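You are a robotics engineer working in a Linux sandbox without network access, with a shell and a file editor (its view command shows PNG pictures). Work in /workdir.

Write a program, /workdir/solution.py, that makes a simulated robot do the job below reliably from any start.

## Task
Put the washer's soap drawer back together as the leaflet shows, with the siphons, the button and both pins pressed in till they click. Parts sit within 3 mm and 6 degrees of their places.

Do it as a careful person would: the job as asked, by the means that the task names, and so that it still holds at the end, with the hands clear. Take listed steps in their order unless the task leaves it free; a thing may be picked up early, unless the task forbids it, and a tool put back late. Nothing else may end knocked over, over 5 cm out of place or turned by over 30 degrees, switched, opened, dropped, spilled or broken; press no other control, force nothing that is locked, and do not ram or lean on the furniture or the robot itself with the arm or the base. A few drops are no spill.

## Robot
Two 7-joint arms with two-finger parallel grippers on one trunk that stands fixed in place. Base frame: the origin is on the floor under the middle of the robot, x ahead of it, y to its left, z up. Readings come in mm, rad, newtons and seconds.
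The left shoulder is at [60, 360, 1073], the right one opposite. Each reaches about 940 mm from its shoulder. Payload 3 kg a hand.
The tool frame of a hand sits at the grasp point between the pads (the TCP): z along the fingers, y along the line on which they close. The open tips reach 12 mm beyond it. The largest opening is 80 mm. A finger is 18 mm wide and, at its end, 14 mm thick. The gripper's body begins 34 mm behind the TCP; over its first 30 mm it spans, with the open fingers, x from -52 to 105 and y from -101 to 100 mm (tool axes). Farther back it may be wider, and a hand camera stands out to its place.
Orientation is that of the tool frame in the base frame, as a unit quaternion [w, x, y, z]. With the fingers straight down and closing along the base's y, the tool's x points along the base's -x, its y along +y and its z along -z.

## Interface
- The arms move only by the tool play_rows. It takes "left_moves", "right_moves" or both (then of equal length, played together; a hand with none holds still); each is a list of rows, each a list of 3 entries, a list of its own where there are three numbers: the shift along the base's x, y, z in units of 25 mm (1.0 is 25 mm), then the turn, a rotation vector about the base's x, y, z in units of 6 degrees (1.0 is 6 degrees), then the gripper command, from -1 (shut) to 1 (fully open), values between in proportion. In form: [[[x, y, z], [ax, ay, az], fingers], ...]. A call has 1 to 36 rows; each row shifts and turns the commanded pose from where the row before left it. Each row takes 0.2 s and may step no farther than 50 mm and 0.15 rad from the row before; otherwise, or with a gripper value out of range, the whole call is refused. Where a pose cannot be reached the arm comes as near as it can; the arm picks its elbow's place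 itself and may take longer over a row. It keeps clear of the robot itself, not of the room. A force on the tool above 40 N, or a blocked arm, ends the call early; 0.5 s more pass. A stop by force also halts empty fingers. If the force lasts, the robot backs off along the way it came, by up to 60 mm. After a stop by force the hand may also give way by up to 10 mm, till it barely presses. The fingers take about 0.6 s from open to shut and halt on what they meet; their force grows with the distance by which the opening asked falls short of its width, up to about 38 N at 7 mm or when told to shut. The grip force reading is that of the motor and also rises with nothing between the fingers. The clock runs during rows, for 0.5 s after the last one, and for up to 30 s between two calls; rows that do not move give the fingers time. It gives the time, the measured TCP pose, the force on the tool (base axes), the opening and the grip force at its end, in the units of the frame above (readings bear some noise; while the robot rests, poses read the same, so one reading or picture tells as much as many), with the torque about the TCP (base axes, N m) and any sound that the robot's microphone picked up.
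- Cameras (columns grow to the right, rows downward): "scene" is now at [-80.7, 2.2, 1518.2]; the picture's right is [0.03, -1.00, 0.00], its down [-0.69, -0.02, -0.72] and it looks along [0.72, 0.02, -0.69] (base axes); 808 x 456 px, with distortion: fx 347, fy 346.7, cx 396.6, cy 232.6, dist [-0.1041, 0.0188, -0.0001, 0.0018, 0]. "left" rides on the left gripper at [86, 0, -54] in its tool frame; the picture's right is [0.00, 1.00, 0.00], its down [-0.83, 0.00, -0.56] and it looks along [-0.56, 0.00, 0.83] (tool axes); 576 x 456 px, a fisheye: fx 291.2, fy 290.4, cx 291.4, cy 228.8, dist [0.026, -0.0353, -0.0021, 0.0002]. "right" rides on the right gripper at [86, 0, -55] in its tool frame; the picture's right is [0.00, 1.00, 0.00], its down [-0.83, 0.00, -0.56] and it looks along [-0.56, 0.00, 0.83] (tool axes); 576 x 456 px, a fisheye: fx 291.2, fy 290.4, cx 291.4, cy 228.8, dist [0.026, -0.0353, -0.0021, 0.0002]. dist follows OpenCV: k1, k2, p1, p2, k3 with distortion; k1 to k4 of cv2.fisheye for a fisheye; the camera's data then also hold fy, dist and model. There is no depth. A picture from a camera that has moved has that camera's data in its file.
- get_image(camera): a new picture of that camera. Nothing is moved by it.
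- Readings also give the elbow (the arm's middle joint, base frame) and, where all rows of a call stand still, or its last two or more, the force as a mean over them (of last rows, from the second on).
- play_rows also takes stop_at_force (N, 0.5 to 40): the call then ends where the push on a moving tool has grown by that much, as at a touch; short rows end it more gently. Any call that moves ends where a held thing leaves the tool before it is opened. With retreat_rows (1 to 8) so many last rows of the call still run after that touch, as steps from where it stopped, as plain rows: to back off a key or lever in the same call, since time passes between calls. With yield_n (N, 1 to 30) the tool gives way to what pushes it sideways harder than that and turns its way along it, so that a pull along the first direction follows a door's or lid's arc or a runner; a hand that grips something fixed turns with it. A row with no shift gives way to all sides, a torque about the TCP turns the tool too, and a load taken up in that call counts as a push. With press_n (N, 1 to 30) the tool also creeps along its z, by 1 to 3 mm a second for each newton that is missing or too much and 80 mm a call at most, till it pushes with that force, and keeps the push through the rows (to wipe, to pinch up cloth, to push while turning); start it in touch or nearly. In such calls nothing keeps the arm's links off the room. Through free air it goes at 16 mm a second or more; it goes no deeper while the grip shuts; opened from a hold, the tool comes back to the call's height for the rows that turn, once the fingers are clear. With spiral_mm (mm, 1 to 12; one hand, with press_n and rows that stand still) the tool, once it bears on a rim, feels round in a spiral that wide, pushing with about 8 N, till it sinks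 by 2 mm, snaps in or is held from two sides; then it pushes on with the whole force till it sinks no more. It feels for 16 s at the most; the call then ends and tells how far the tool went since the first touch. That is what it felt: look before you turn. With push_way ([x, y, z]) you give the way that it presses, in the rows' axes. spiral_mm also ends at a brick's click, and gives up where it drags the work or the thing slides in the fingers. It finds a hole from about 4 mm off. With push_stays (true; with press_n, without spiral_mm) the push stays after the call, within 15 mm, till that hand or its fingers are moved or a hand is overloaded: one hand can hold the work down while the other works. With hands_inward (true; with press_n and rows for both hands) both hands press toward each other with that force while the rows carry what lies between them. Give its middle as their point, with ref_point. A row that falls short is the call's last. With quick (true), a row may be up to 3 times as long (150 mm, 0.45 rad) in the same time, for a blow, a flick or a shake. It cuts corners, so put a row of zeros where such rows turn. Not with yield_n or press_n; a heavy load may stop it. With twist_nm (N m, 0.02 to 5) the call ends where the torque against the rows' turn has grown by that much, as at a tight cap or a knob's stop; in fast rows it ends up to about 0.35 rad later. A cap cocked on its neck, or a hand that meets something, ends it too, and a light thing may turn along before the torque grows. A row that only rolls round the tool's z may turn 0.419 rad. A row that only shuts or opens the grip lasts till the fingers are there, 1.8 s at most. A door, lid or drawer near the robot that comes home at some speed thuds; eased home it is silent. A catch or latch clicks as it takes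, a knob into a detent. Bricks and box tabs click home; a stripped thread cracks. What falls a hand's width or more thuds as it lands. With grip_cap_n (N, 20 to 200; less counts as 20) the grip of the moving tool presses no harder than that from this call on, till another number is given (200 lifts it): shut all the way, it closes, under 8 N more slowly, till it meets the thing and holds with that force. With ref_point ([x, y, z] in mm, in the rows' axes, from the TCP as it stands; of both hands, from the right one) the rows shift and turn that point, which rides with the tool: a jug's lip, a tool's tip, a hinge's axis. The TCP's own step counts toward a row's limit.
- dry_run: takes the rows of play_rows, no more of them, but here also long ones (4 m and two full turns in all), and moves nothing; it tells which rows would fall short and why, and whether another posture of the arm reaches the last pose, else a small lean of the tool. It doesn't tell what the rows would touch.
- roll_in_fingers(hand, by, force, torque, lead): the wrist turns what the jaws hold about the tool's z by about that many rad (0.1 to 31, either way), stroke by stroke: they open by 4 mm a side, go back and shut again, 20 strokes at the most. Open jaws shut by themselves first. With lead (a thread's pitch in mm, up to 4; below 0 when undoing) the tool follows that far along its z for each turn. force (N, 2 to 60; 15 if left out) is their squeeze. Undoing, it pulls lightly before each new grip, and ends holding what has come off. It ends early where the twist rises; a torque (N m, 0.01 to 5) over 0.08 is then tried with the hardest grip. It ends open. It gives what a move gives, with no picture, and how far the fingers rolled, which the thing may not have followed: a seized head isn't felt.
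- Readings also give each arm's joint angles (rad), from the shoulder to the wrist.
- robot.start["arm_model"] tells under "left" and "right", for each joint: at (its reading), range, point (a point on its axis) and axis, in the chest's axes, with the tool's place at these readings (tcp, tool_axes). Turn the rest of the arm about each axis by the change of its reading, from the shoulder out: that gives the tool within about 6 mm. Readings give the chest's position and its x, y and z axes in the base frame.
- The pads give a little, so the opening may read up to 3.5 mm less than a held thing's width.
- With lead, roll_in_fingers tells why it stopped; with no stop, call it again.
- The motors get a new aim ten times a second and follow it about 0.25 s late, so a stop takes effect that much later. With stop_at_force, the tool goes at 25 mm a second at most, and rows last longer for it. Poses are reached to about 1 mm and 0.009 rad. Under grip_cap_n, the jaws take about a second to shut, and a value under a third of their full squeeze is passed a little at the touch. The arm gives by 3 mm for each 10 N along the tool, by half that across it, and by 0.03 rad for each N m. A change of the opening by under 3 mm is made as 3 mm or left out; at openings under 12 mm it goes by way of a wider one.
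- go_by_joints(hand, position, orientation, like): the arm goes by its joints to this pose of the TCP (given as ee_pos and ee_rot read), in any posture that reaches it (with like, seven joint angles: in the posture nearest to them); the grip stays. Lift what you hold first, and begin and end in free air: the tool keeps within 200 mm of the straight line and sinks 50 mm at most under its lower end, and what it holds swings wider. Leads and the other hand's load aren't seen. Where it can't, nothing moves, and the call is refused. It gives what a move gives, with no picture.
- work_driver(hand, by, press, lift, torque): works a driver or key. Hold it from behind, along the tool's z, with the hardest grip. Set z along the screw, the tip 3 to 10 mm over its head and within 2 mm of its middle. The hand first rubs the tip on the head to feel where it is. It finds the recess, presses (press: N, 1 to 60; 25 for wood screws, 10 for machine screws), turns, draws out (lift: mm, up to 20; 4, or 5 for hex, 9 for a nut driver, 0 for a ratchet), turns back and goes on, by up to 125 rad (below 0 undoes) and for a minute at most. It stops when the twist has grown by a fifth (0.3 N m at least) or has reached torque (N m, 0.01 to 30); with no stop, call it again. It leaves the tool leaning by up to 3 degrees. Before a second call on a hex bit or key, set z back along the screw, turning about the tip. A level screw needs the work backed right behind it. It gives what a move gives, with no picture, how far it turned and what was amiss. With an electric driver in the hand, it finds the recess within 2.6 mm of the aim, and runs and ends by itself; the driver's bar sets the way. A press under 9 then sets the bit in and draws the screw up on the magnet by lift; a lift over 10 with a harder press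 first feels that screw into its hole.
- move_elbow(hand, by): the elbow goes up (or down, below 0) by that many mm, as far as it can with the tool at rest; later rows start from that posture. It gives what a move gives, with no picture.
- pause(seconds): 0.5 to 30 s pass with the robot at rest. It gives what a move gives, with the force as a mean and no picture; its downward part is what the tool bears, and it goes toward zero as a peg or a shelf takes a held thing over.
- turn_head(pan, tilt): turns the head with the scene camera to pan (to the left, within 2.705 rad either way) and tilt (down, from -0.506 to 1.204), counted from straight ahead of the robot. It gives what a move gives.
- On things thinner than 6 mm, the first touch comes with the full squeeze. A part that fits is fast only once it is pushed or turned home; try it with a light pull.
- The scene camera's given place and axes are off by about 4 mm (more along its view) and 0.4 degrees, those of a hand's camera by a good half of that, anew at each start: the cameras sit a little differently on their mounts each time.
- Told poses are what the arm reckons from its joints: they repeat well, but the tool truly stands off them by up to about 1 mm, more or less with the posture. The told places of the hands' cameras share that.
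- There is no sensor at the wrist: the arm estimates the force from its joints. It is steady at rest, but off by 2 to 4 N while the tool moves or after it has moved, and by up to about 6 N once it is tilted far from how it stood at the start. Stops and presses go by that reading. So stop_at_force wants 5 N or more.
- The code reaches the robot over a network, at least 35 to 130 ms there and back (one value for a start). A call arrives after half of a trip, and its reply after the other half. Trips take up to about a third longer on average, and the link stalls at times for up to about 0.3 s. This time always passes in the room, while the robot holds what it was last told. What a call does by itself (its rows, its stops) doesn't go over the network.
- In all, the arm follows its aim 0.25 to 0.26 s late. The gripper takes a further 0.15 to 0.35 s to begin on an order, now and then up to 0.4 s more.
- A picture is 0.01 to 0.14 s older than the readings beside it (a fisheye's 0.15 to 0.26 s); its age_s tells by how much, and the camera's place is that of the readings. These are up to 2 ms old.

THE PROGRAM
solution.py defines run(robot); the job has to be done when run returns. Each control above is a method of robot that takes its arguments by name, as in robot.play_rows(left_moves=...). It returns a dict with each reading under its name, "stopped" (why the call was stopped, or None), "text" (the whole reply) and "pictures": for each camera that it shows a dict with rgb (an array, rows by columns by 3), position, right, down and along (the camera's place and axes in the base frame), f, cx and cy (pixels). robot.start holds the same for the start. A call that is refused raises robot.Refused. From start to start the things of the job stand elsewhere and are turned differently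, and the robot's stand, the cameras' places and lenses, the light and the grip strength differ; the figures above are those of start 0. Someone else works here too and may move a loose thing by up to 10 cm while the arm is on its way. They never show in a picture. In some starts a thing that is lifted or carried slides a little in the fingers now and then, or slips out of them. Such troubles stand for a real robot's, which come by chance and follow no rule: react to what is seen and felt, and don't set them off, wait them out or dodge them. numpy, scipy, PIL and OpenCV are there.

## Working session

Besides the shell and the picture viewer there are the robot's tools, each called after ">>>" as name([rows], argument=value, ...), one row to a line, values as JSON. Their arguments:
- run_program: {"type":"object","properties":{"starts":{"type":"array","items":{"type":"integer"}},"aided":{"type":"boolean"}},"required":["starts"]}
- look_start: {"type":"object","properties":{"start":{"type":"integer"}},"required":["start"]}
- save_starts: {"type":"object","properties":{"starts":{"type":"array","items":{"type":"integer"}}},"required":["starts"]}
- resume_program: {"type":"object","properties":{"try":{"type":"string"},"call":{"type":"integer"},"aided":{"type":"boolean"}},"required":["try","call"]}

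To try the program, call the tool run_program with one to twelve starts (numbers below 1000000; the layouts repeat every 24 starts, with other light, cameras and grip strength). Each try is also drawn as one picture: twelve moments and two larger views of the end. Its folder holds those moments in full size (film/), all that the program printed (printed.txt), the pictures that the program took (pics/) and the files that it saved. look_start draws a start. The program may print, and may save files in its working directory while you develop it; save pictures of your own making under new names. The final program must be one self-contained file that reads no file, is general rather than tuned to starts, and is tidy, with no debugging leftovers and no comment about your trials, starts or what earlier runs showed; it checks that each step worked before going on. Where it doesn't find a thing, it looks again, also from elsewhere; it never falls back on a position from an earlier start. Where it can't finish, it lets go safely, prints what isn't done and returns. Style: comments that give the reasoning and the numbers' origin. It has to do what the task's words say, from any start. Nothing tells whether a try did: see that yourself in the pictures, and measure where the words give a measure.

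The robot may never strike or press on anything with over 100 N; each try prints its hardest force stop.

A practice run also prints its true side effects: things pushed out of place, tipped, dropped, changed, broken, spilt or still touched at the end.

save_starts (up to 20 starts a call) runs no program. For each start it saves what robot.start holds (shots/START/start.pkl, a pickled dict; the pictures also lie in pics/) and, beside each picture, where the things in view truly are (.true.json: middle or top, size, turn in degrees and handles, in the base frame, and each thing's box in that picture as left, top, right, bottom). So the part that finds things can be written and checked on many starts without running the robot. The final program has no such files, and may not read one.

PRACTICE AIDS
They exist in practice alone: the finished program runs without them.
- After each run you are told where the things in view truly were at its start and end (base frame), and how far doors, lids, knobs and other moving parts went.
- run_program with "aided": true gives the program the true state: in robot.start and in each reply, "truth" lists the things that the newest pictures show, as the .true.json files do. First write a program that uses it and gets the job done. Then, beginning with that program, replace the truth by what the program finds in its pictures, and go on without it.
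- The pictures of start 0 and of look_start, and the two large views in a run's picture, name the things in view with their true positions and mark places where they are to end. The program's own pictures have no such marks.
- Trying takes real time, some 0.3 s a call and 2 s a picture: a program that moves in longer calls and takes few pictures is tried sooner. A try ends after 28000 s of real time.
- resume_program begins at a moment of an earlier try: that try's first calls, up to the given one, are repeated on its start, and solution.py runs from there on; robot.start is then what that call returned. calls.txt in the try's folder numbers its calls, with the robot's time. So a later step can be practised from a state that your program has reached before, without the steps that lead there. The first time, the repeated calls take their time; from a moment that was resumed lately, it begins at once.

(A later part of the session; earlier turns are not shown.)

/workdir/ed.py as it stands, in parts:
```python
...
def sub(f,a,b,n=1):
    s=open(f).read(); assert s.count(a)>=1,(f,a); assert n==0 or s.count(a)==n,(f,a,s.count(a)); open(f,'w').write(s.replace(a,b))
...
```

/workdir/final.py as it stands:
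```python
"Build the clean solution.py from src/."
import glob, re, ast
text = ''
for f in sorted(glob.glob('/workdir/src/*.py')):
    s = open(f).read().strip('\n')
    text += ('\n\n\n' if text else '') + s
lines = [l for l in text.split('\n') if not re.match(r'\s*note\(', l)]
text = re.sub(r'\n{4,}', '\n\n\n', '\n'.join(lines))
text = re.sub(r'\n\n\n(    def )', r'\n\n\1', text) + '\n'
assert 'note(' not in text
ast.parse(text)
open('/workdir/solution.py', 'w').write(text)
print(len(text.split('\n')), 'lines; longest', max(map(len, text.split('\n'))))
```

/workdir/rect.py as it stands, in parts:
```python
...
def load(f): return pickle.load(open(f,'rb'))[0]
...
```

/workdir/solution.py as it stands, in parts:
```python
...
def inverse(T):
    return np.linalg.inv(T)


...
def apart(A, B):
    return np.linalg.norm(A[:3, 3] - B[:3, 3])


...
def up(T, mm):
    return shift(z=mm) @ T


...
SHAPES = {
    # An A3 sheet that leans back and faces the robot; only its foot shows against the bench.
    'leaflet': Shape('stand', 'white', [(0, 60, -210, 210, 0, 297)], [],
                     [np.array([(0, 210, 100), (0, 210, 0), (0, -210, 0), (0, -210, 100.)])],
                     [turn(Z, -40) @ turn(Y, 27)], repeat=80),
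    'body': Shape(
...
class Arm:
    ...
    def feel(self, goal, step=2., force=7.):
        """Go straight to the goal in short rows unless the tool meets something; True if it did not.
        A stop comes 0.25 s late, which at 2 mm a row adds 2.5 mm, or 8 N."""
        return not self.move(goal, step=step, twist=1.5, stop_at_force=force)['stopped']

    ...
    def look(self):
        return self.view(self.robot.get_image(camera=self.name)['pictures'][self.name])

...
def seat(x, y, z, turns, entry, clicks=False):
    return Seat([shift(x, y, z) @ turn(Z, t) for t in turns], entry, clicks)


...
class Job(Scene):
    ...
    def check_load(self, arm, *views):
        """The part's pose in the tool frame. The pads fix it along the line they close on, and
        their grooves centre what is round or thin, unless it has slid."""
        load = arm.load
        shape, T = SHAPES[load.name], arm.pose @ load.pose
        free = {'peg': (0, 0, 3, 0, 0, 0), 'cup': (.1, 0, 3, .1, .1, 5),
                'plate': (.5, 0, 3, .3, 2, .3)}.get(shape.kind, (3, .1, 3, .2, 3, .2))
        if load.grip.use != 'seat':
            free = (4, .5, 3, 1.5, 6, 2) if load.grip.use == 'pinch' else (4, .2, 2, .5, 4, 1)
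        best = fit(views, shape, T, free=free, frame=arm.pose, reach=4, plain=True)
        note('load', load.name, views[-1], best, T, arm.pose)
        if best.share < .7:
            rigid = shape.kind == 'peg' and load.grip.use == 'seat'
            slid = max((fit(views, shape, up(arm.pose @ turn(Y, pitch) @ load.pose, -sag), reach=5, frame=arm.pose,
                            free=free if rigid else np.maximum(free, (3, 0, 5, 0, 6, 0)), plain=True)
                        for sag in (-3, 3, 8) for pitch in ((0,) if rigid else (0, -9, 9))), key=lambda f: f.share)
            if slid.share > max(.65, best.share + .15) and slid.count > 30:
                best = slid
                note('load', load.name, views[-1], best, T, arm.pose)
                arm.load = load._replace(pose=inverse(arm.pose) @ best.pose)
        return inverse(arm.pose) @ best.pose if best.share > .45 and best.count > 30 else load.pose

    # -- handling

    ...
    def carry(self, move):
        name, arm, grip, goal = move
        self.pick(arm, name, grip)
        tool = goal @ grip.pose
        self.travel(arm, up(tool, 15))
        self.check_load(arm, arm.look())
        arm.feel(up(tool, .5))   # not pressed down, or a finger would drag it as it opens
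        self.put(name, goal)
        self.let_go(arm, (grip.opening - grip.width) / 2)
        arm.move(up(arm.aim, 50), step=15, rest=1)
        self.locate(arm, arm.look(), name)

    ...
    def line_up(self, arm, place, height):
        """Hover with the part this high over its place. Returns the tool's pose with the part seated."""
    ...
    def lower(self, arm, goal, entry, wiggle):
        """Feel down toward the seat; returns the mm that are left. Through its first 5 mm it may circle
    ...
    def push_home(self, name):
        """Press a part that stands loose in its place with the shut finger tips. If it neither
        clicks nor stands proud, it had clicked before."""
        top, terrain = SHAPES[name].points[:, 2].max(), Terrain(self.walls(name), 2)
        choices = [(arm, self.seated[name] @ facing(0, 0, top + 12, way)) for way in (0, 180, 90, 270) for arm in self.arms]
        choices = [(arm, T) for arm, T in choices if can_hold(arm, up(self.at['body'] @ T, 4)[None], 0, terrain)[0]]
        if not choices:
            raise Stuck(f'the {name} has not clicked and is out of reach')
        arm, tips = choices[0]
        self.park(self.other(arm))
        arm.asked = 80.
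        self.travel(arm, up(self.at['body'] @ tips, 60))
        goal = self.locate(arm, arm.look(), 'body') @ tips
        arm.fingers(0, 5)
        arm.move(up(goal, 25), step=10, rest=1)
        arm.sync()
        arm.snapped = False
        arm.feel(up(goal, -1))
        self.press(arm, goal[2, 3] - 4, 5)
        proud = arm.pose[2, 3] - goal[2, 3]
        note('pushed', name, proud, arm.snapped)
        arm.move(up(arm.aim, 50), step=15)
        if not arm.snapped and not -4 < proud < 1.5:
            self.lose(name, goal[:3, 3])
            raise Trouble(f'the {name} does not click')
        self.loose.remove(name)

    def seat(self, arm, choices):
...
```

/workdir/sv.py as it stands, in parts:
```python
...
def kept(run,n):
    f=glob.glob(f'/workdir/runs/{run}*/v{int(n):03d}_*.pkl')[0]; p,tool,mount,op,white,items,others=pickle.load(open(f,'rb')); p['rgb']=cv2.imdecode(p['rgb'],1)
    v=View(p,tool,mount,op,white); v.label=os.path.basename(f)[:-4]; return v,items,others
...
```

```bash
cd /workdir && cat src/e_grips.py; python -c "
from sv import *
for n in (44,45,46,47,51):
    v,i,o=kept('033_start91',n); print(n,np.round(v.tool,2).tolist())
"
```

```text
# ----------------------------------------------------------- grips and places

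# pose: the tool in the held part's frame. entry: the same before the fingers close; it may be a
# little askew, for the pads turn a light part square. width: of the part between the pads.
# opening: on the way in. use: 'seat' fits the part, 'pass' offers it to the other hand, 'move'
# only carries it over the bench, 'pinch' takes it from wherever it fell.
Grip = namedtuple('Grip', 'pose entry width opening use lean')
LEANS = (0, 10, -10, 20, -20, 30, -30, 25, -25, 40, -40)   # a leaning hand reaches farther


def grips(use, x, y, tips, way, width, clear, leans=(0,), skews=(), frame=np.eye(4), flips=(0, 180)):
    """Grips from above with the finger tips at this height, the plainest first. The hand leans
    about the line it closes on. clear is the room for each finger; skews are rotation vectors."""
    found = []
    for skew, lean, flip in itertools.product([np.zeros(3), *skews, *-np.array(skews)], leans, flips):
        height = tips + 12 * np.cos(np.radians(lean)) + 9 * abs(np.sin(np.radians(lean)))
        pose = frame @ facing(x, y, height, way + flip, lean)
        entry = frame @ shift(x, y, height) @ turn(Z, way) @ turn(skew, 1.) @ turn(Z, flip) @ turn(Y, lean) @ DOWN
        found.append((abs(lean) + 2 * np.linalg.norm(skew),
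                      Grip(pose, entry, width, min(80, width + 2 * clear + .4 * abs(skew[2])), use, lean)))
    return [grip for _, grip in sorted(found, key=lambda f: f[0])]


def plate_grips(name):
    """The tab by its edges, which centres the plate in the pads' grooves. The finger tips have
    to stay above the body's rim."""
    return grips('seat', 0, 0, 52.5, 0, 2 * SHAPES[name].boxes[1, 1, 1], 7, skews=(3 * X, 4 * Y))


def cup_grips():
    """The bays leave no room round a cup, so it is set in by its stem."""
    return (grips('seat', 0, 0, 26, 90, 10, 6) + grips('move', 0, 0, 24, 0, 50, 7, LEANS[:7])
            + grips('move', 0, 0, 24, 90, 62, 7, LEANS[:7]))


def peg_grips(name, shank_at):
    """A lying peg is lifted by its shank, the head away from the camera, and the other hand
    takes the head end on, its tips 3 mm short of the head's underside."""
    shape = SHAPES[name]
    (_, r), _, (_, length) = shape.boxes[0]
    (_, R), _, (_, top) = shape.boxes[1]
    lying = inverse(shape.rests[0])
    return (grips('seat', 0, 0, length + 3.2, 0, 2 * R, 7)
            + grips('pass', shank_at - top / 2, 0, 1.5, 0, 2 * r, 8, (0,), [12 * Z], lying, flips=[0])
            + grips('move', 0, 0, 1.5, 90, top, 6, LEANS, [12 * Z], lying)
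            + grips('move', length / 2, 0, 1.5, 0, 2 * R, 6, LEANS, [25 * Z], lying)
            + grips('move', shank_at - top / 2, 0, 1.5, 0, 2 * r, 8, LEANS, [12 * Z], lying))


GRIPS = {
    'body': (grips('move', 5, 39, 32, 0, 58, 8, LEANS[:7]) + grips('move', 15, 11.5, 38, 0, 3, 9, LEANS[:3])
             + grips('move', 2, 34, 38, 90, 4, 9, LEANS[:7])),
    'divider': plate_grips('divider'),
    'gate': plate_grips('gate'),
    'strainer': plate_grips('strainer'),
    'bleach cup': cup_grips(),
    'softener cup': cup_grips(),
    'bleach siphon': peg_grips('bleach siphon', 24),
    'softener siphon': peg_grips('softener siphon', 24),
    'cover': (grips('seat', 0, 0, 7, 90, 12, 8, LEANS[:5], [3 * X]) + grips('move', 0, 0, 5, 0, 40, 7, LEANS[:7])),
    'button': peg_grips('button', 4.5),
    'front': grips('seat', 6.9, 0, 59.5, 90, 8, 8, LEANS[:7], [4 * X]),   # as deep as its flange allows
    'first pin': peg_grips('first pin', 8),
    'second pin': peg_grips('second pin', 8),
}


def pinches(shape, T):
    """Grips for a part that lies anyhow at T, on any two opposite faces, the firmest first."""
    points, normals, area = surface(shape, 4000)
    lines = [Z, *(turn(Z, t)[:3, 1] for t in range(0, 180, 15 if shape.kind == 'peg' else 90))]
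    found = []
    for y, lean in itertools.product([y for y in lines if abs(y @ T[2, :3]) < .6], range(-45, 46, 15)):
        down = unit(y * (y @ T[2, :3]) - T[2, :3])
        frame = np.eye(4)
        frame[:3, :3] = turn(y, lean)[:3, :3] @ np.array([np.cross(y, down), y, down]).T
        p, square = points @ frame[:3, :3], normals @ y
        for x in p[:, 0].mean() + np.arange(-5, 6) * min(shape.radius / 5, 8):
            strip = np.abs(p[:, 0] - x) < 9
            if strip.sum() < 20:
                continue
            # The palm lies 46 mm behind the finger tips, and the pads are 17 mm long.
            first, last = p[strip, 2].min() + 2, min(p[strip, 2].max() - .1, p[:, 2].min() + 43)
            for tips in np.linspace(first, last, max(0, min(7, int((last - first) / 3 + 2)))):
                passed = strip & (p[:, 2] < tips)
                lo, hi = p[passed, 1].min(), p[passed, 1].max()
                faces = [p[passed & (p[:, 2] > tips - 17) & (square * side > .97) & (np.abs(p[:, 1] - at) < 1)]
                         for side, at in ((-1, lo), (1, hi))]
                touch = min(map(len, faces)) * area
                if touch < 12 or hi - lo > 75 or np.linalg.norm((faces[0].mean(0) - faces[1].mean(0))[::2]) > 4:
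                    continue
                at = np.vstack(faces).mean(0)
                cost = (np.linalg.norm(at - p.mean(0)) / 6 + abs(at[0] - x) / 3 + abs(lean) / 30 + 4 * abs(y @ T[2, :3])
                        - min(touch, 60) / 20 - min(tips - at[2], 6) + max(0, hi - lo - 68) / 3)
                for flip, clear in itertools.product((0, 180), (6, 3)):
                    pose = frame @ shift(x, (lo + hi) / 2, tips - 12) @ turn(Z, flip)
                    found.append((cost - clear / 2, Grip(pose, pose, hi - lo, min(80, hi - lo + 2 * clear), 'pinch', lean)))
    return [grip for _, grip in sorted(found, key=lambda f: f[0])]


# poses: the ways the part may sit, in the body's frame. entry: how far above its place it first
# meets something. clicks: it has to be pressed home.
Seat = namedtuple('Seat', 'poses entry clicks')


def seat(x, y, z, turns, entry, clicks=False):
    return Seat([shift(x, y, z) @ turn(Z, t) for t in turns], entry, clicks)


# In the leaflet's order. A round part's turns are those that leave room for the fingers.
SEATS = {
    'divider': seat(GROOVES[0], -27.5, 4, (0, 180), 51),
    'gate': seat(GROOVES[1], -27.5, 4, (0, 180), 51),
    'strainer': seat(GROOVES[2], -27.5, 4, (0, 180), 51),
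    'bleach cup': seat(36, 39, 4, (0, 180), 51),
    'softener cup': seat(-32, 39, 4, (0, 180), 51),
    'bleach siphon': seat(36, 39, 14, (90, 270), 29, True),
    'softener siphon': seat(-32, 39, 14, (90, 270), 29, True),
    'cover': seat(2, 39, RIM, (0, 180), 9),
    'button': seat(-98.5, 39, RIM - 16, (0, 180), 16, True),
    'front': seat(120.5, 0, 0, (0,), 50),
    'first pin': seat(105, 42, 39.5, (0, 180), 18.5, True),
    'second pin': seat(105, -42, 39.5, (0, 180), 18.5, True),
}


def skin(boxes, step=7):
    """Points all over the faces of these boxes."""
    points = []
    for box in boxes:
        axes = [np.linspace(lo, hi, int(np.ceil((hi - lo) / step)) + 1) for lo, hi in box]
        grid = np.array(np.meshgrid(*axes)).reshape(3, -1).T
        points.append(grid[(grid[..., None] == box).any((1, 2))])
    return np.vstack(points)


@functools.lru_cache(None)
def hand_skin(opening):
    boxes = hand_boxes(opening)
    return np.vstack([skin(boxes[:6], 7), skin(boxes[6:-1], 12), skin(boxes[-1:], 30)])


def hands_clear(given, taken, tool):
    """True if a hand at the pose tool in the other's frame can come in and shut, and the other open."""
    boxes = np.vstack([hand_boxes(given.width), hand_boxes(min(80, given.width + 20))[:6]]) + [-2, 2]
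    for back, opening in ((0, taken.width), (0, taken.opening), (20, taken.opening), (45, taken.opening)):
        points = apply(drawn_back(tool, back), hand_skin(round(opening)))[:, None]
        if ((points > boxes[..., 0]) & (points < boxes[..., 1])).all(-1).any():
            return False
    return True


class Terrain:
    """A height map of the bench and the things (boxes, pose) on it, grown by a margin. What is
    free on it can also be reached from straight above."""
    CELL, CORNER, SIZE = 2., np.array([100, -900]), (600, 900)

    def __init__(self, things, margin=4):
        tiles = []
        for boxes, pose in things:
            for box in boxes:
                levels = np.linspace(*box[2], int(np.ptp(box[2]) * np.hypot(*pose[:2, 2]) / 5) + 2)   # slices follow a leaning thing
                tiles += [apply(pose, corners([*box[:2], z])) for z in zip(levels, levels[1:])]
        self.height = np.full(self.SIZE, BENCH, np.float32)
        for tile in sorted(tiles, key=lambda t: t[:, 2].max()):
            hull = cv2.convexHull(self.cells(tile)[:, ::-1].copy())
            cv2.fillConvexPoly(self.height, hull, tile[:, 2].max() + min(margin - 2, 3))
        size = 2 * round(margin / self.CELL) + 1
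        self.height = cv2.dilate(self.height, cv2.getStructuringElement(cv2.MORPH_ELLIPSE, (size, size)))

    def cells(self, points):
        return np.clip((points[..., :2] - self.CORNER) / self.CELL + .5, 0, np.subtract(self.SIZE, 1)).astype(np.int32)

    def above(self, points):
        cells = self.cells(points)
        return points[..., 2] - self.height[cells[..., 0], cells[..., 1]]

    def gap(self, poses, points):
        """For each pose the least height of the points above the map."""
        gaps = [np.zeros(0)]
        for i in range(0, len(poses), 200):
            T = np.asarray(poses[i:i + 200], np.float32)
            gaps.append(self.above(points.astype(np.float32) @ T[:, :3, :3].transpose(0, 2, 1) + T[:, None, :3, 3]).min(1))
        return np.concatenate(gaps)


44 [[-0.1, -1.0, -0.0, 538.6], [-1.0, 0.1, 0.0, -324.5], [-0.0, 0.0, -1.0, 804.2], [0.0, 0.0, 0.0, 1.0]]
45 [[-0.01, -1.0, -0.0, 579.7], [-0.76, 0.0, 0.65, -90.5], [-0.65, 0.01, -0.76, 870.2], [0.0, 0.0, 0.0, 1.0]]
46 [[-0.01, -1.0, -0.01, 580.0], [-0.76, 0.0, 0.65, -102.9], [-0.65, 0.01, -0.76, 885.8], [0.0, 0.0, 0.0, 1.0]]
47 [[0.48, 0.88, 0.0, 640.5], [0.88, -0.48, -0.0, 102.3], [-0.0, 0.0, -1.0, 878.1], [0.0, 0.0, 0.0, 1.0]]
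51 [[-0.8, -0.6, -0.01, 801.0], [-0.6, 0.8, -0.0, -121.9], [0.01, 0.01, -1.0, 802.1], [0.0, 0.0, 0.0, 1.0]]
```

View /workdir/runs/033_start91/film/07_389s.png

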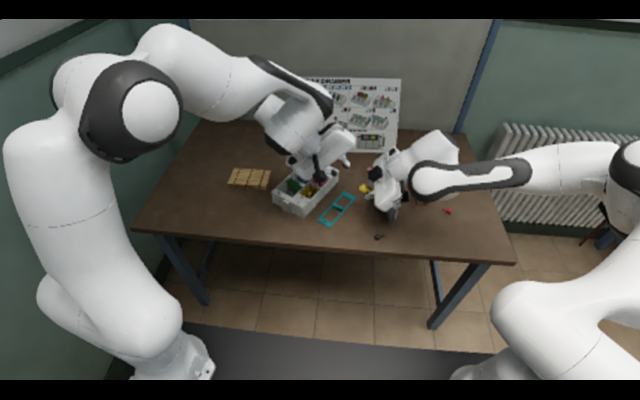

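```bash
cd /workdir && python sv.py 033_start91 1.5 2 47r 49r 45r 46r; grep -n "def hand_boxes" -A22 src/*.py; grep -n "'front'" -B1 -A6 src/b_shapes.py; cat runs/033_start91/printed.txt | tail -20
```

```text
src/b_shapes.py:128:def hand_boxes(opening):
src/b_shapes.py-129-    """The gripper in its tool frame: fingers, body, the box on its back, camera, wrist."""
src/b_shapes.py-130-    g = opening / 2
src/b_shapes.py-131-    boxes = [(-9, 9, g, g + 14.5, -6, 12), (-10, 10, g + 8, g + 21, -14, -6), (-11, 11, g + 12, g + 27, -34, -14)]
src/b_shapes.py-132-    boxes += [(x0, x1, -y1, -y0, z0, z1) for x0, x1, y0, y1, z0, z1 in boxes]
src/b_shapes.py-133-    return np.array(boxes + [(-23, 23, -101, 101, -50, -34), (-32, 32, -104, 104, -110, -50),
src/b_shapes.py-134-                             (-52, -23, -21, 21, -92, -48), (72, 106, -13, 13, -78, -45),
src/b_shapes.py-135-                             (23, 72, -6, 6, -100, -68), (-55, 55, -55, 55, -250, -100)], float).reshape(-1, 3, 2)
src/b_shapes.py-136-
src/b_shapes.py-137-
src/b_shapes.py-138-def pad_shape(opening):
src/b_shapes.py-139-    """The edges of the two black finger pads as the hand's own camera sees them."""
src/b_shapes.py-140-    g = opening / 2
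src/b_shapes.py-141-    lines = [np.array([(9, g + .5, 9.5), (9, g + 9.3, 9.5), (9, g + 9.3, -5.5)]),
src/b_shapes.py-142-             np.array([(8, g + 8, -5.5), (-9, g + 8, -5.5), (-9, g + 1, -5.5)])]
src/b_shapes.py-143-    return Shape('pads', 'dark', [], [], [l[::-1] for l in lines] + [l * [1, -1, 1] for l in lines])
src/b_shapes.py-144-
src/b_shapes.py-145-
103-               *((x - 3, x + 3, 36, 42, 0, 64) for x in (-76, 80))]),                       # studs
104:    'front': Shape(
105:        'front', 'white', [(3, 11, -76, 76, 0, 70), (-24, 3, -55, 55, 55, 58), (11, 25, -46, 46, 22, 40),
106-                           (-5, 3, -26.5, 26.5, 0, 55)],
107-        [corners((3, 10.7, -76, 76, 0, 70), 2), corners((-24, 4, -55, 55, 56, 58))],
108-        [hole(-15.5, 42, 58, 4), hole(-15.5, -42, 58, 4)]),
109-    'draining block': Shape('stand', 'wood', [(-75, 75, -45, 45, 0, 22)], repeat=180),
110-    'pin holder': Shape('stand', 'wood', [(-22, 22, -68, 68, 0, 24)], repeat=180),
111-    'divider': plate_shape('green', 50, 22, 65),
All parts were fitted.
```

View /workdir/tmp/a.png

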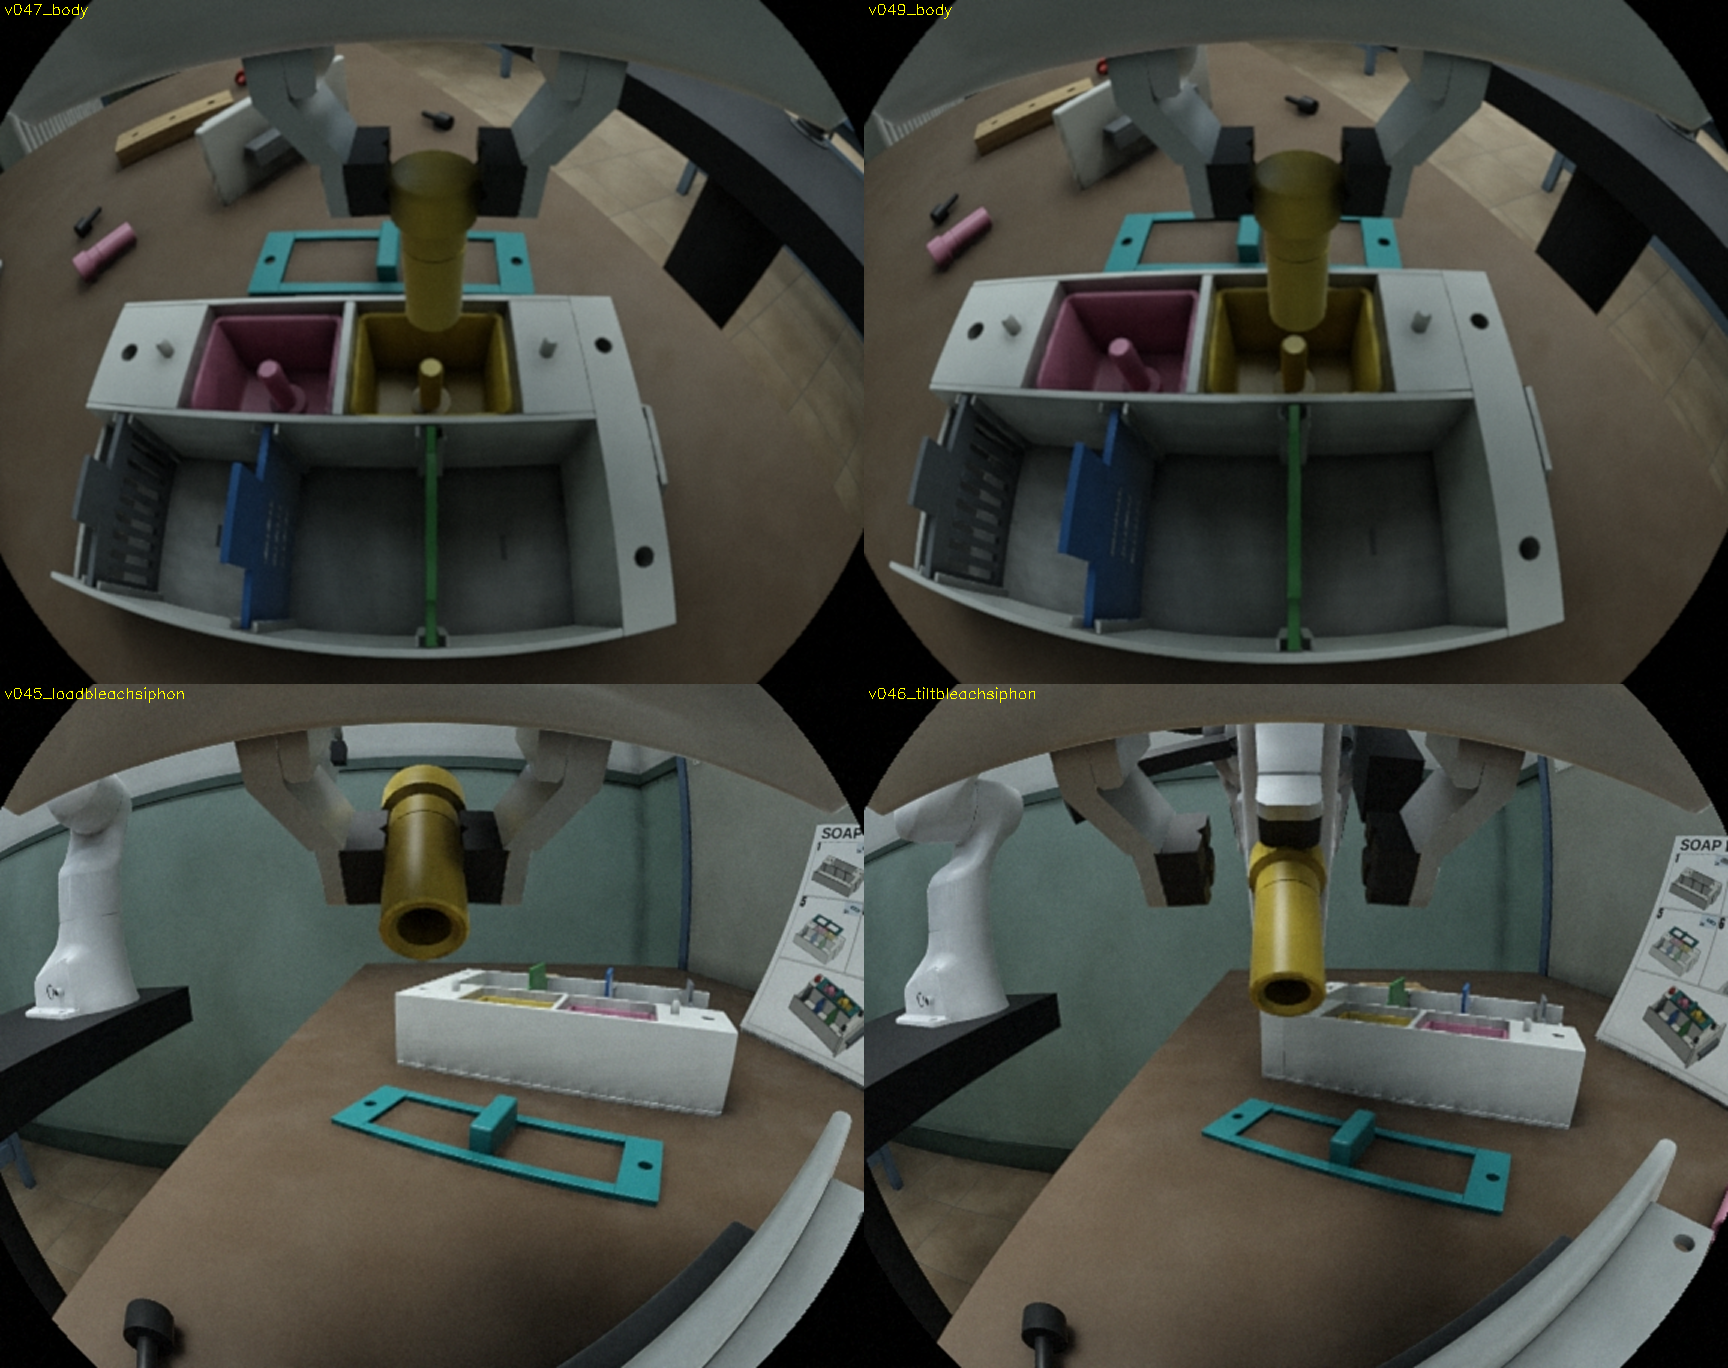

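```bash
cd /workdir && cat ed.py && python - <<'EOF'
from ed import *
sub(G,"""                arm.load = load._replace(pose=inverse(arm.pose) @ best.pose)
        return inverse""","""                arm.load = load._replace(pose=inverse(arm.pose) @ best.pose)
        elif best.share > .9 and best.count > 30 and apart(best.pose, T) > 2.5:   # a later view may be poorer
            arm.load = load._replace(pose=inverse(arm.pose) @ best.pose)
        return inverse""")
sub(G,"""        self.check_load(arm, arm.look())
        arm.feel(up(tool, .5))""","""        arm.feel(up(tool, .5))""")
sub(G,"""        arm.snapped = False
        for wiggle in (0, 1.2, 2, 1.2):
            goal = self.line_up(arm, place, low)
            if self.lower(arm, goal, seat.entry, wiggle) < (seat.entry - 6.5 if seat.clicks else 2.3):
""","""        arm.snapped = False
        # The mm that may be left: a catch is pressed home next, and a plate drops on down its grooves.
        enough = seat.entry - 6.5 if seat.clicks else 7 if SHAPES[name].kind == 'plate' else 2.3
        for wiggle in (0, 1.2, 2, 1.2):
            goal = self.line_up(arm, place, low)
            if self.lower(arm, goal, seat.entry, wiggle) < enough:
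""")
EOF
python final.py; sed -n 1,420p solution.py
```

```text
A,B,C,S,D,E,F,G=['/workdir/src/'+x for x in 'a_math.py b_shapes.py c_view.py c_wiew_seek.py d_arm.py e_grips.py f_plan.py g_job.py'.split()]
def sub(f,a,b,n=1):
    s=open(f).read(); assert s.count(a)>=1,(f,a); assert n==0 or s.count(a)==n,(f,a,s.count(a)); open(f,'w').write(s.replace(a,b))
def span(f,a,b,new):
    "replace from a up to (not including) b"
    s=open(f).read(); i=s.index(a); j=s.index(b,i) if b else len(s); open(f,'w').write(s[:i]+new+s[j:])
1976 lines; longest 133
import contextlib
import copy
import functools
import itertools
from collections import namedtuple

import cv2
import numpy as np
from scipy import ndimage
from scipy.spatial import ConvexHull
from scipy.spatial.transform import Rotation

# ------------------------------------------------------------------ geometry
# Lengths are mm, angles degrees unless said otherwise. A pose is a 4 x 4 matrix.

X, Y, Z = np.eye(3)


def unit(v):
    return v / np.maximum(np.linalg.norm(v, axis=-1, keepdims=True), 1e-9)


def dot(a, b):
    return (a * b).sum(-1)


def shift(x=0., y=0., z=0.):
    T = np.eye(4)
    T[:3, 3] = x, y, z
    return T


def turn(axis, degrees):
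    T = np.eye(4)
    T[:3, :3] = Rotation.from_rotvec(np.radians(degrees) * np.asarray(axis)).as_matrix()
    return T


def nudge(d):
    """The pose made of a shift d[:3] and a rotation vector d[3:] in degrees."""
    return shift(*d[:3]) @ turn(np.asarray(d[3:6]), 1.)


def offset(T):
    """The inverse of nudge."""
    return np.r_[T[:3, 3], np.degrees(Rotation.from_matrix(T[:3, :3]).as_rotvec())]


def inverse(T):
    return np.linalg.inv(T)


def apply(T, points):
    return np.asarray(points, float) @ T[:3, :3].T + T[:3, 3]


def heading(v):
    return np.degrees(np.arctan2(v[1], v[0]))


def angle(a, b):
    return np.degrees(np.arccos(np.clip(dot(unit(a), unit(b)), -1, 1)))


def apart(A, B):
    return np.linalg.norm(A[:3, 3] - B[:3, 3])


def twisted(A, B):
    return np.linalg.norm(offset(inverse(A) @ B)[3:])


def swing(a, b):
    """The rotation vector that turns the direction a into b the short way."""
    return unit(np.cross(a, b)) * angle(a, b)


def about(point, T):
    """The turn T made about this point."""
    return shift(*point) @ T @ shift(*-np.asarray(point))


def up(T, mm):
    return shift(z=mm) @ T


def drawn_back(T, mm):
    return T @ shift(z=-mm)


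# -------------------------------------------------------------------- shapes
# The sizes were measured in close pictures of the parts. Each shape has its origin in the
# middle of its underside and z up, as it stands in the finished drawer.

def corners(box, radius=0.):
    """The corners of a box (x0, x1, y0, y1, z0, z1), rounded off with this radius."""
    b = np.reshape(box, (3, 2)).astype(float)
    points = np.array(list(itertools.product(*(b + [radius, -radius]))))
    if not radius:
        return points
    ways = unit(np.array([w for w in itertools.product((0., 1.), repeat=3) if any(w)]))
    return np.vstack([p + radius * ways * np.sign(p - b.mean(1)) for p in points])


def circle(x, y, z, radius, n=24):
    a = np.arange(n) * 2 * np.pi / n
    return np.c_[x + radius * np.cos(a), y + radius * np.sin(a), np.full(n, float(z))]


def turned(*profile):
    """A convex turned piece from (radius, height) pairs."""
    return np.vstack([circle(0, 0, z, r) for r, z in profile])


def outline(z, *points):
    return np.array([(x, y, z) for x, y in points + points[:1]], float)


def window(x0, x1, y0, y1, z):
    return outline(z, (x0, y0), (x0, y1), (x1, y1), (x1, y0))


def hole(x, y, z, radius):
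    return circle(x, y, z, radius, 16)[np.arange(0, -17, -1)]


class Shape:
    """boxes: what it hides and what a hand would hit. walls: the same with its hollows left open.
    pieces: convex point sets that give its silhouette. rims: further edges, with the bright or
    coloured face on their left. rests: how it usually lies on the bench. repeat: the turn after
    which it looks the same."""

    def __init__(self, kind, colour, boxes, pieces=None, rims=(), rests=(np.eye(4),), repeat=360, walls=None):
        self.kind, self.colour, self.rims, self.repeat = kind, colour, rims, repeat
        self.boxes, self.walls = (np.array(b, float).reshape(-1, 3, 2) for b in (boxes, walls or boxes))
        self.pieces = [corners(b) for b in boxes] if pieces is None else pieces
        self.solid = self.pieces if kind in ('peg', 'cup') else [corners(b) for b in boxes]
        self.points = np.vstack(self.pieces or rims)
        self.middle = (self.points.min(0) + self.points.max(0)) / 2
        self.radius = np.linalg.norm(self.points - self.middle, axis=1).max()
        self.rests = [self.grounded(R @ shift(*-self.middle), 0) for R in rests]

    def grounded(self, T, level):
        """The pose T raised or lowered till the shape touches that level."""
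        return shift(z=level - apply(T, self.points)[:, 2].min()) @ T


def plate_shape(colour, shoulder, tab, top):
    return Shape('plate', colour, [(-1.5, 1.5, -37, 37, 0, shoulder), (-1.5, 1.5, -tab, tab, shoulder, top)])


def cup_shape(colour):
    """A beaded rim on a wall that tapers toward the foot."""
    ring = lambda x, y, z, r: [c + np.sign(c) * (x - r, y - r, 0) for c in circle(1e-6, 1e-6, z, r, 16)]
    return Shape('cup', colour, [(-31, 31, -25, 25, 0, 44)],
                 [np.array(ring(30.6, 24.2, 44, 1.5) + ring(31.2, 24.8, 43.4, 1.5) + ring(31.2, 24.8, 42.5, 1.5)),
                  np.array(ring(31.6, 25.4, 43, 4.3) + ring(29.8, 24, 0, 4.3))], repeat=180,
                 walls=[(-31, 31, -25, 25, 0, 2), (-5, 5, -5, 5, 0, 39), (-31, 31, -25, -22, 0, 44),
                        (-31, 31, 22, 25, 0, 44), (-31, -28, -25, 25, 0, 44), (28, 31, -25, 25, 0, 44)])


def peg_shape(colour, shank, head, lean):
    """shank and head are profiles for turned; lean is how it lies on its side."""
    (r, length), (R, top) = max(shank), (max(head)[0], head[-1][1])
    return Shape('peg', colour, [(-r, r, -r, r, 0, length), (-R, R, -R, R, length, top)],
                 [turned(*shank, (r, length + 2)), turned(*head)], rests=[turn(Y, lean)])


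def siphon_shape(colour):
    return peg_shape(colour, [(8.5, 0), (9, .6), (9, 40)], [(9, 40), (11.5, 42.4), (11.5, 52.6), (10.1, 54)], 86.5)


PIN = peg_shape('black', [(1.7, 0), (3, 2.5), (3, 20)], [(8, 20.1), (8, 31.8), (6.8, 33)], 92)
RIM = 55                        # height of the body's top
BODY = np.array([115, 68, RIM])  # its corner
GROOVES = 35, -25, -92          # where the plates stand along it
SLOTS = -50, 0, 50              # where they stand along the draining block
SHAPES = {
    # An A3 sheet that leans back and faces the robot; only its foot shows against the bench.
    'leaflet': Shape('stand', 'white', [(0, 60, -210, 210, 0, 297)], [],
                     [np.array([(0, 210, 100), (0, 210, 0), (0, -210, 0), (0, -210, 100.)])],
                     [turn(Z, -40) @ turn(Y, 27)], repeat=80),
    'body': Shape(
        'body', 'white', [(-115, 115, -68, 68, 0, RIM), (115, 122, -20, 20, 0, 50)], None,
        [outline(RIM, (115, -68), (115, 68), (-115, 68), (-115, 10), (95, 10), (95, -65), (-115, -65), (-115, -68)),
         window(-64, 0, 13, 65, RIM), window(4, 68, 13, 65, RIM),
         hole(-98.5, 39, RIM, 4.6), hole(105, 42, RIM, 3.7), hole(105, -42, RIM, 3.7)],
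        walls=[(-115, 115, -68, 68, 0, 4), (95, 115, -68, 68, 0, RIM), (115, 122, -20, 20, 0, 50),
               (-115, -112, -68, 10, 0, 39),                                                # low rear wall
               *((-115, 95, y, y + 3, 0, RIM) for y in (-68, 10, 65)),                      # long walls
               *((x0, x1, 10, 68, 0, RIM) for x0, x1 in ((-115, -64), (0, 4), (68, 95))),   # round the cups' bays
               *((x - 5, x + 5, y, y + 4, 0, RIM) for x in GROOVES for y in (-65, 6)),      # ribs
               *((x - 3, x + 3, 36, 42, 0, 64) for x in (-76, 80))]),                       # studs
    'front': Shape(
        'front', 'white', [(3, 11, -76, 76, 0, 70), (-24, 3, -55, 55, 55, 58), (11, 25, -46, 46, 22, 40),
                           (-5, 3, -26.5, 26.5, 0, 55)],
        [corners((3, 10.7, -76, 76, 0, 70), 2), corners((-24, 4, -55, 55, 56, 58))],
        [hole(-15.5, 42, 58, 4), hole(-15.5, -42, 58, 4)]),
    'draining block': Shape('stand', 'wood', [(-75, 75, -45, 45, 0, 22)], repeat=180),
    'pin holder': Shape('stand', 'wood', [(-22, 22, -68, 68, 0, 24)], repeat=180),
    'divider': plate_shape('green', 50, 22, 65),
    'gate': plate_shape('blue', 46, 16, 66),
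    'strainer': plate_shape('grey', 50, 13, 64),
    'bleach cup': cup_shape('yellow'),
    'softener cup': cup_shape('pink'),
    'cover': Shape(
        'cover', 'teal', [(-86, 86, 20, 27, 0, 3), (-86, 86, -27, -20, 0, 3), (66, 86, -27, 27, 0, 3),
                          (-86, -66, -27, 27, 0, 3), (-6, 6, -20, 20, 0, 18)], None,
        [hole(78, 0, 3, 3.7), hole(-78, 0, 3, 3.7)], repeat=180),
    'bleach siphon': siphon_shape('yellow'),
    'softener siphon': siphon_shape('pink'),
    'button': peg_shape('red', [(2.3, 0), (4, 2.5), (4, 16)], [(11, 16.1), (11, 27.7), (9.7, 29)], 91),
    'first pin': PIN,
    'second pin': PIN,
}


def hand_boxes(opening):
    """The gripper in its tool frame: fingers, body, the box on its back, camera, wrist."""
    g = opening / 2
    boxes = [(-9, 9, g, g + 14.5, -6, 12), (-10, 10, g + 8, g + 21, -14, -6), (-11, 11, g + 12, g + 27, -34, -14)]
    boxes += [(x0, x1, -y1, -y0, z0, z1) for x0, x1, y0, y1, z0, z1 in boxes]
    return np.array(boxes + [(-23, 23, -101, 101, -50, -34), (-32, 32, -104, 104, -110, -50),
                             (-52, -23, -21, 21, -92, -48), (72, 106, -13, 13, -78, -45),
                             (23, 72, -6, 6, -100, -68), (-55, 55, -55, 55, -250, -100)], float).reshape(-1, 3, 2)


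def pad_shape(opening):
    """The edges of the two black finger pads as the hand's own camera sees them."""
    g = opening / 2
    lines = [np.array([(9, g + .5, 9.5), (9, g + 9.3, 9.5), (9, g + 9.3, -5.5)]),
             np.array([(8, g + 8, -5.5), (-9, g + 8, -5.5), (-9, g + 1, -5.5)])]
    return Shape('pads', 'dark', [], [], [l[::-1] for l in lines] + [l * [1, -1, 1] for l in lines])


# ------------------------------------------------------------------ pictures

BENCH = 740.                            # height of the bench top
BENCH_CHROMA = np.array([.14, -.18])    # its log R/G and log B/G where white things have about 0


def ramp(v, zero, one):
    return np.clip((v - zero) / (one - zero), 0, 1)


class View:
    """A fisheye picture taken from the pose tool @ mount. white is the camera's colour of a
    neutral thing (log R/G, log B/G) and its usual log brightness of the bench."""

    def __init__(self, picture, tool, mount, opening, white):
        self.picture, self.tool, self.opening, self.white = picture, tool, opening, white
        self.pose = tool @ mount
        rgb = np.asarray(picture['rgb'], np.float32)
        self.rgb = cv2.GaussianBlur(rgb, (0, 0), .6)
        self.linear = cv2.GaussianBlur((rgb / 255) ** 2.2, (0, 0), .6)   # edges are unbiased in linear light
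        self.size = np.array(rgb.shape[1::-1])
        self.maps = {}

    @property
    def eye(self):
        return self.pose[:3, 3]

    def project(self, points, pose=None):
        pose = self.pose if pose is None else pose
        c = (points - pose[:3, 3]) @ pose[:3, :3]
        p = self.picture
        r = np.hypot(c[..., 0], c[..., 1])
        t = np.minimum(np.arctan2(r, c[..., 2]), 1.45)
        s = t * np.polyval([*p['dist'][3::-1], 1], t * t) / np.maximum(r, 1e-9)
        return np.stack([p['cx'] + p['f'] * s * c[..., 0], p['cy'] + p['fy'] * s * c[..., 1]], -1)

    def rays(self, pixels):
        """The inverse of project, as unit vectors."""
        p, t = self.picture, np.linspace(0, 1.45, 200)
        flat = (pixels - [p['cx'], p['cy']]) / [p['f'], p['fy']]
        t = np.interp(np.linalg.norm(flat, axis=1), t * np.polyval([*p['dist'][3::-1], 1], t * t), t)
        return np.c_[unit(flat) * np.sin(t)[:, None], np.cos(t)] @ self.pose[:3, :3].T

    def inside(self, pixels, border=6):
        """True for pixels in the frame and in the lens's lit circle, whose radius is 1.02 f."""
        p = self.picture
        lit = np.hypot(pixels[..., 0] - p['cx'], pixels[..., 1] - p['cy']) < 1.02 * p['f'] - border
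        return lit & ((pixels > border) & (pixels < self.size - border)).all(-1)

    def sees(self, points, others=(), grow=1.):
        """True for points in the picture that neither the hand nor the others (boxes, pose) hide."""
        ok = self.inside(self.project(points))
        for boxes, pose in [(hand_boxes(self.opening)[:8], self.tool), *others]:
            ok[ok] = ~hidden(self.eye, points[ok], pose, boxes, grow)
        return ok

    def sample(self, image, pixels):
        u = pixels.astype(np.float32)
        return cv2.remap(image, u[..., 0], u[..., 1], cv2.INTER_LINEAR, borderMode=cv2.BORDER_REPLICATE)

    def tones(self):
        """Log brightness over the bench's, and the chroma log R/G and log B/G."""
        if 'tones' not in self.maps:
            log = np.log(self.rgb + 4)
            a, b = log[..., 0] - log[..., 1] - self.white[0], log[..., 2] - log[..., 1] - self.white[1]
            light = log.mean(-1)
            bench = np.hypot(a - BENCH_CHROMA[0], b - BENCH_CHROMA[1]) < .06
            level = np.median(light[bench]) if bench.mean() > .05 else self.white[2]
            self.maps['tones'] = light - level, a, b
        return self.maps['tones']

    def colour(self, name):
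        """How much each pixel looks like this colour, 0 to 1. The limits lie between the tones
        measured on the parts, in sun and shade, and those of the bench, whose a - b is 0.32."""
        if name not in self.maps:
            light, a, b = self.tones()
            neutral = ramp(a - b, .24, .14) * ramp(np.hypot(a, b), .25, .17)
            self.maps[name] = {
                'bright': lambda: ramp(light, -1.5, 1.2),
                'dark': lambda: ramp(light, .3, -2.),
                'white': lambda: neutral * ramp(light, -.6, -.15),
                'grey': lambda: ramp(a - b, .28, .16) * ramp(np.hypot(a, b), .3, .2) * (1 - .3 * ramp(light, .2, .45)),
                'black': lambda: ramp(a - b, .33, .18) * ramp(np.hypot(a, b), .3, .2) * ramp(light, .05, -.35),
                'wood': lambda: ramp(a - b + .3 * light, .36, .46) * ramp(-b - 2.3 * a, .2, .1) * ramp(b, -.15, -.2),
                'yellow': lambda: ramp(-b - 2.3 * a, .08, .3) * ramp(b, -.25, -.4) * ramp(a, -.06, 0),
                'pink': lambda: ramp(a + b, .06, .22) * ramp(b - .1 * a, -.08, -.02) * ramp(a, .03, .12),
                'red': lambda: ramp(a, .28, .5) * ramp(b - .1 * a, -.01, -.06) * ramp(b, -.35, -.25),
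                'teal': lambda: ramp(a, -.06, -.22) * ramp(np.abs(b) + .2 * a, .08, .03),
                'blue': lambda: ramp(b - a, .05, .25) * ramp(b + .3 * a, 0, .06) * ramp(a, .05, -.02),
                'green': lambda: ramp(a, .02, -.12) * ramp(b, -.14, -.26),
            }[name]().astype(np.float32)
        return self.maps[name]


def first_hit(eye, rays, T, boxes, grow=0.):
    """How many times its length each ray goes from the eye till it meets the boxes at the pose T."""
    start = (eye - T[:3, 3]) @ T[:3, :3]
    way = rays @ T[:3, :3]
    way[np.abs(way) < 1e-9] = 1e-9
    lo, hi = ((boxes[:, :, k] + g - start) / way[:, None] for k, g in ((0, -grow), (1, grow)))
    near, far = np.minimum(lo, hi).max(-1), np.maximum(lo, hi).min(-1)
    return np.where((near < far) & (far > 0), near, np.inf).min(1, initial=np.inf)


def hidden(eye, points, T, boxes, grow=0.):
    return first_hit(eye, points - eye, T, boxes, grow) < 1


def cross(a, b):
    return a[..., [1, 2, 0]] * b[..., [2, 0, 1]] - a[..., [2, 0, 1]] * b[..., [1, 2, 0]]


def along_line(line, step):
    """Points at even steps along a polyline, each with its direction. The 0.6 mm on either
    side of a sharp corner are left out, since blur rounds the corner."""
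    sides = line[1:] - line[:-1]
    lengths = np.linalg.norm(sides, axis=1)
    ways, ends = unit(sides), np.cumsum(lengths)
    s = np.arange(step / 2, ends[-1], step)
    i = np.searchsorted(ends, s)
    left, gone = ends[i] - s, s - ends[i] + lengths[i]
    sharp = dot(ways, np.roll(ways, 1, 0)) < .5
    keep = ~(sharp[i] & (gone < .6) | np.roll(sharp, -1)[i] & (left < .6))
    return (line[i] + gone[:, None] * ways[i])[keep], ways[i][keep]


def silhouette(shape, eye, step):
    """Points on the shape's outline as seen from the eye, all in the shape's frame, and for
    each the direction that leads out of the outline."""
    loops, walls, points, outward = [], [], [], []
    for piece in shape.pieces:
        rays = unit(piece - eye)
        ahead = unit(rays.mean(0))
        u = unit(cross(ahead, np.eye(3)[np.argmin(np.abs(ahead))]))
        flat = rays @ np.array([u, cross(ahead, u)]).T / np.maximum(rays @ ahead, .02)[:, None]
        order = cv2.convexHull(flat.astype(np.float32), returnPoints=False)[:, 0]
        order = np.append(order, order[0])
        loops.append(piece[order])
        walls.append(unit(cross(rays[order[1:]], rays[order[:-1]])))
    for i, loop in enumerate(loops):
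        p, way = along_line(loop, step)
        out = unit(cross(way, p - eye))
        free = np.ones(len(p), bool)
        for wall in walls[:i] + walls[i + 1:]:
            free &= ((p + .8 * out - eye) @ wall.T).max(1) > 0
        points.append(p[free])
        outward.append(out[free])
    return np.vstack(points), np.vstack(outward)


def rim_points(shape, rim, eye, step):
    """The like of silhouette for one of the shape's rims."""
    p, way = along_line(rim, min(step, np.linalg.norm(np.ptp(rim, axis=0)) / 5))
    free = ~hidden(eye, p + .3 * unit(eye - p) + .1 * Z, np.eye(4), shape.boxes, -.2)
    return p[free], unit(cross(p - eye, way))[free]


def visible_edges(view, shape, T, others):
    """The edge points of a shape at T that can be seen: the points (own frame), their pixels,
    their outward normals in the picture and the pixels per mm along those."""
    eye = (view.eye - T[:3, 3]) @ T[:3, :3]
    step = np.clip(np.linalg.norm(eye - shape.middle) / 90, 1, 3) * max(1, shape.radius / 80)
    edges = [rim_points(shape, rim, eye, step) for rim in shape.rims]
    if shape.pieces and shape.kind != 'body':   # the body's foot is blurred by its shadow
        edges.append(silhouette(shape, eye, step))
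    points, outward = (np.vstack(e) for e in zip(*edges))
    if shape.kind != 'pads':
        ok = view.sees(apply(T, points), others, 1.2)
        if shape.kind == 'body':   # where an outer wall shows, its foot would be taken for its top
            ok &= ~((np.abs(points) > BODY - .01) & (eye * np.sign(points) > BODY))[:, :2].any(1)
        points, outward = points[ok], outward[ok]
    pixels = view.project(apply(T, points))
    way = view.project(apply(T, points + .2 * unit(cross(outward, points - eye)))) - pixels
    normals = unit(way[:, ::-1] * [1, -1])
    scale = dot(view.project(apply(T, points + .2 * outward)) - pixels, normals) / .2
    return points, pixels, normals * np.sign(scale)[:, None], np.abs(scale)


def find_edges(view, colour, pixels, normals, reach, plain=False):
    """For each pixel the signed distance along its normal to the best step within reach that
    has the colour on its inner side, and how clear that step is (0 for none). With plain, the
    outer side may be another shade of that colour."""
    s = np.arange(-np.ceil(reach) - 3, np.ceil(reach) + 3.1, .5)
    across = normals[:, ::-1] * [1, -1]
    lines = [pixels[:, None] + s[:, None] * normals[:, None] + t * across[:, None] for t in (-1, 0, 1)]
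```

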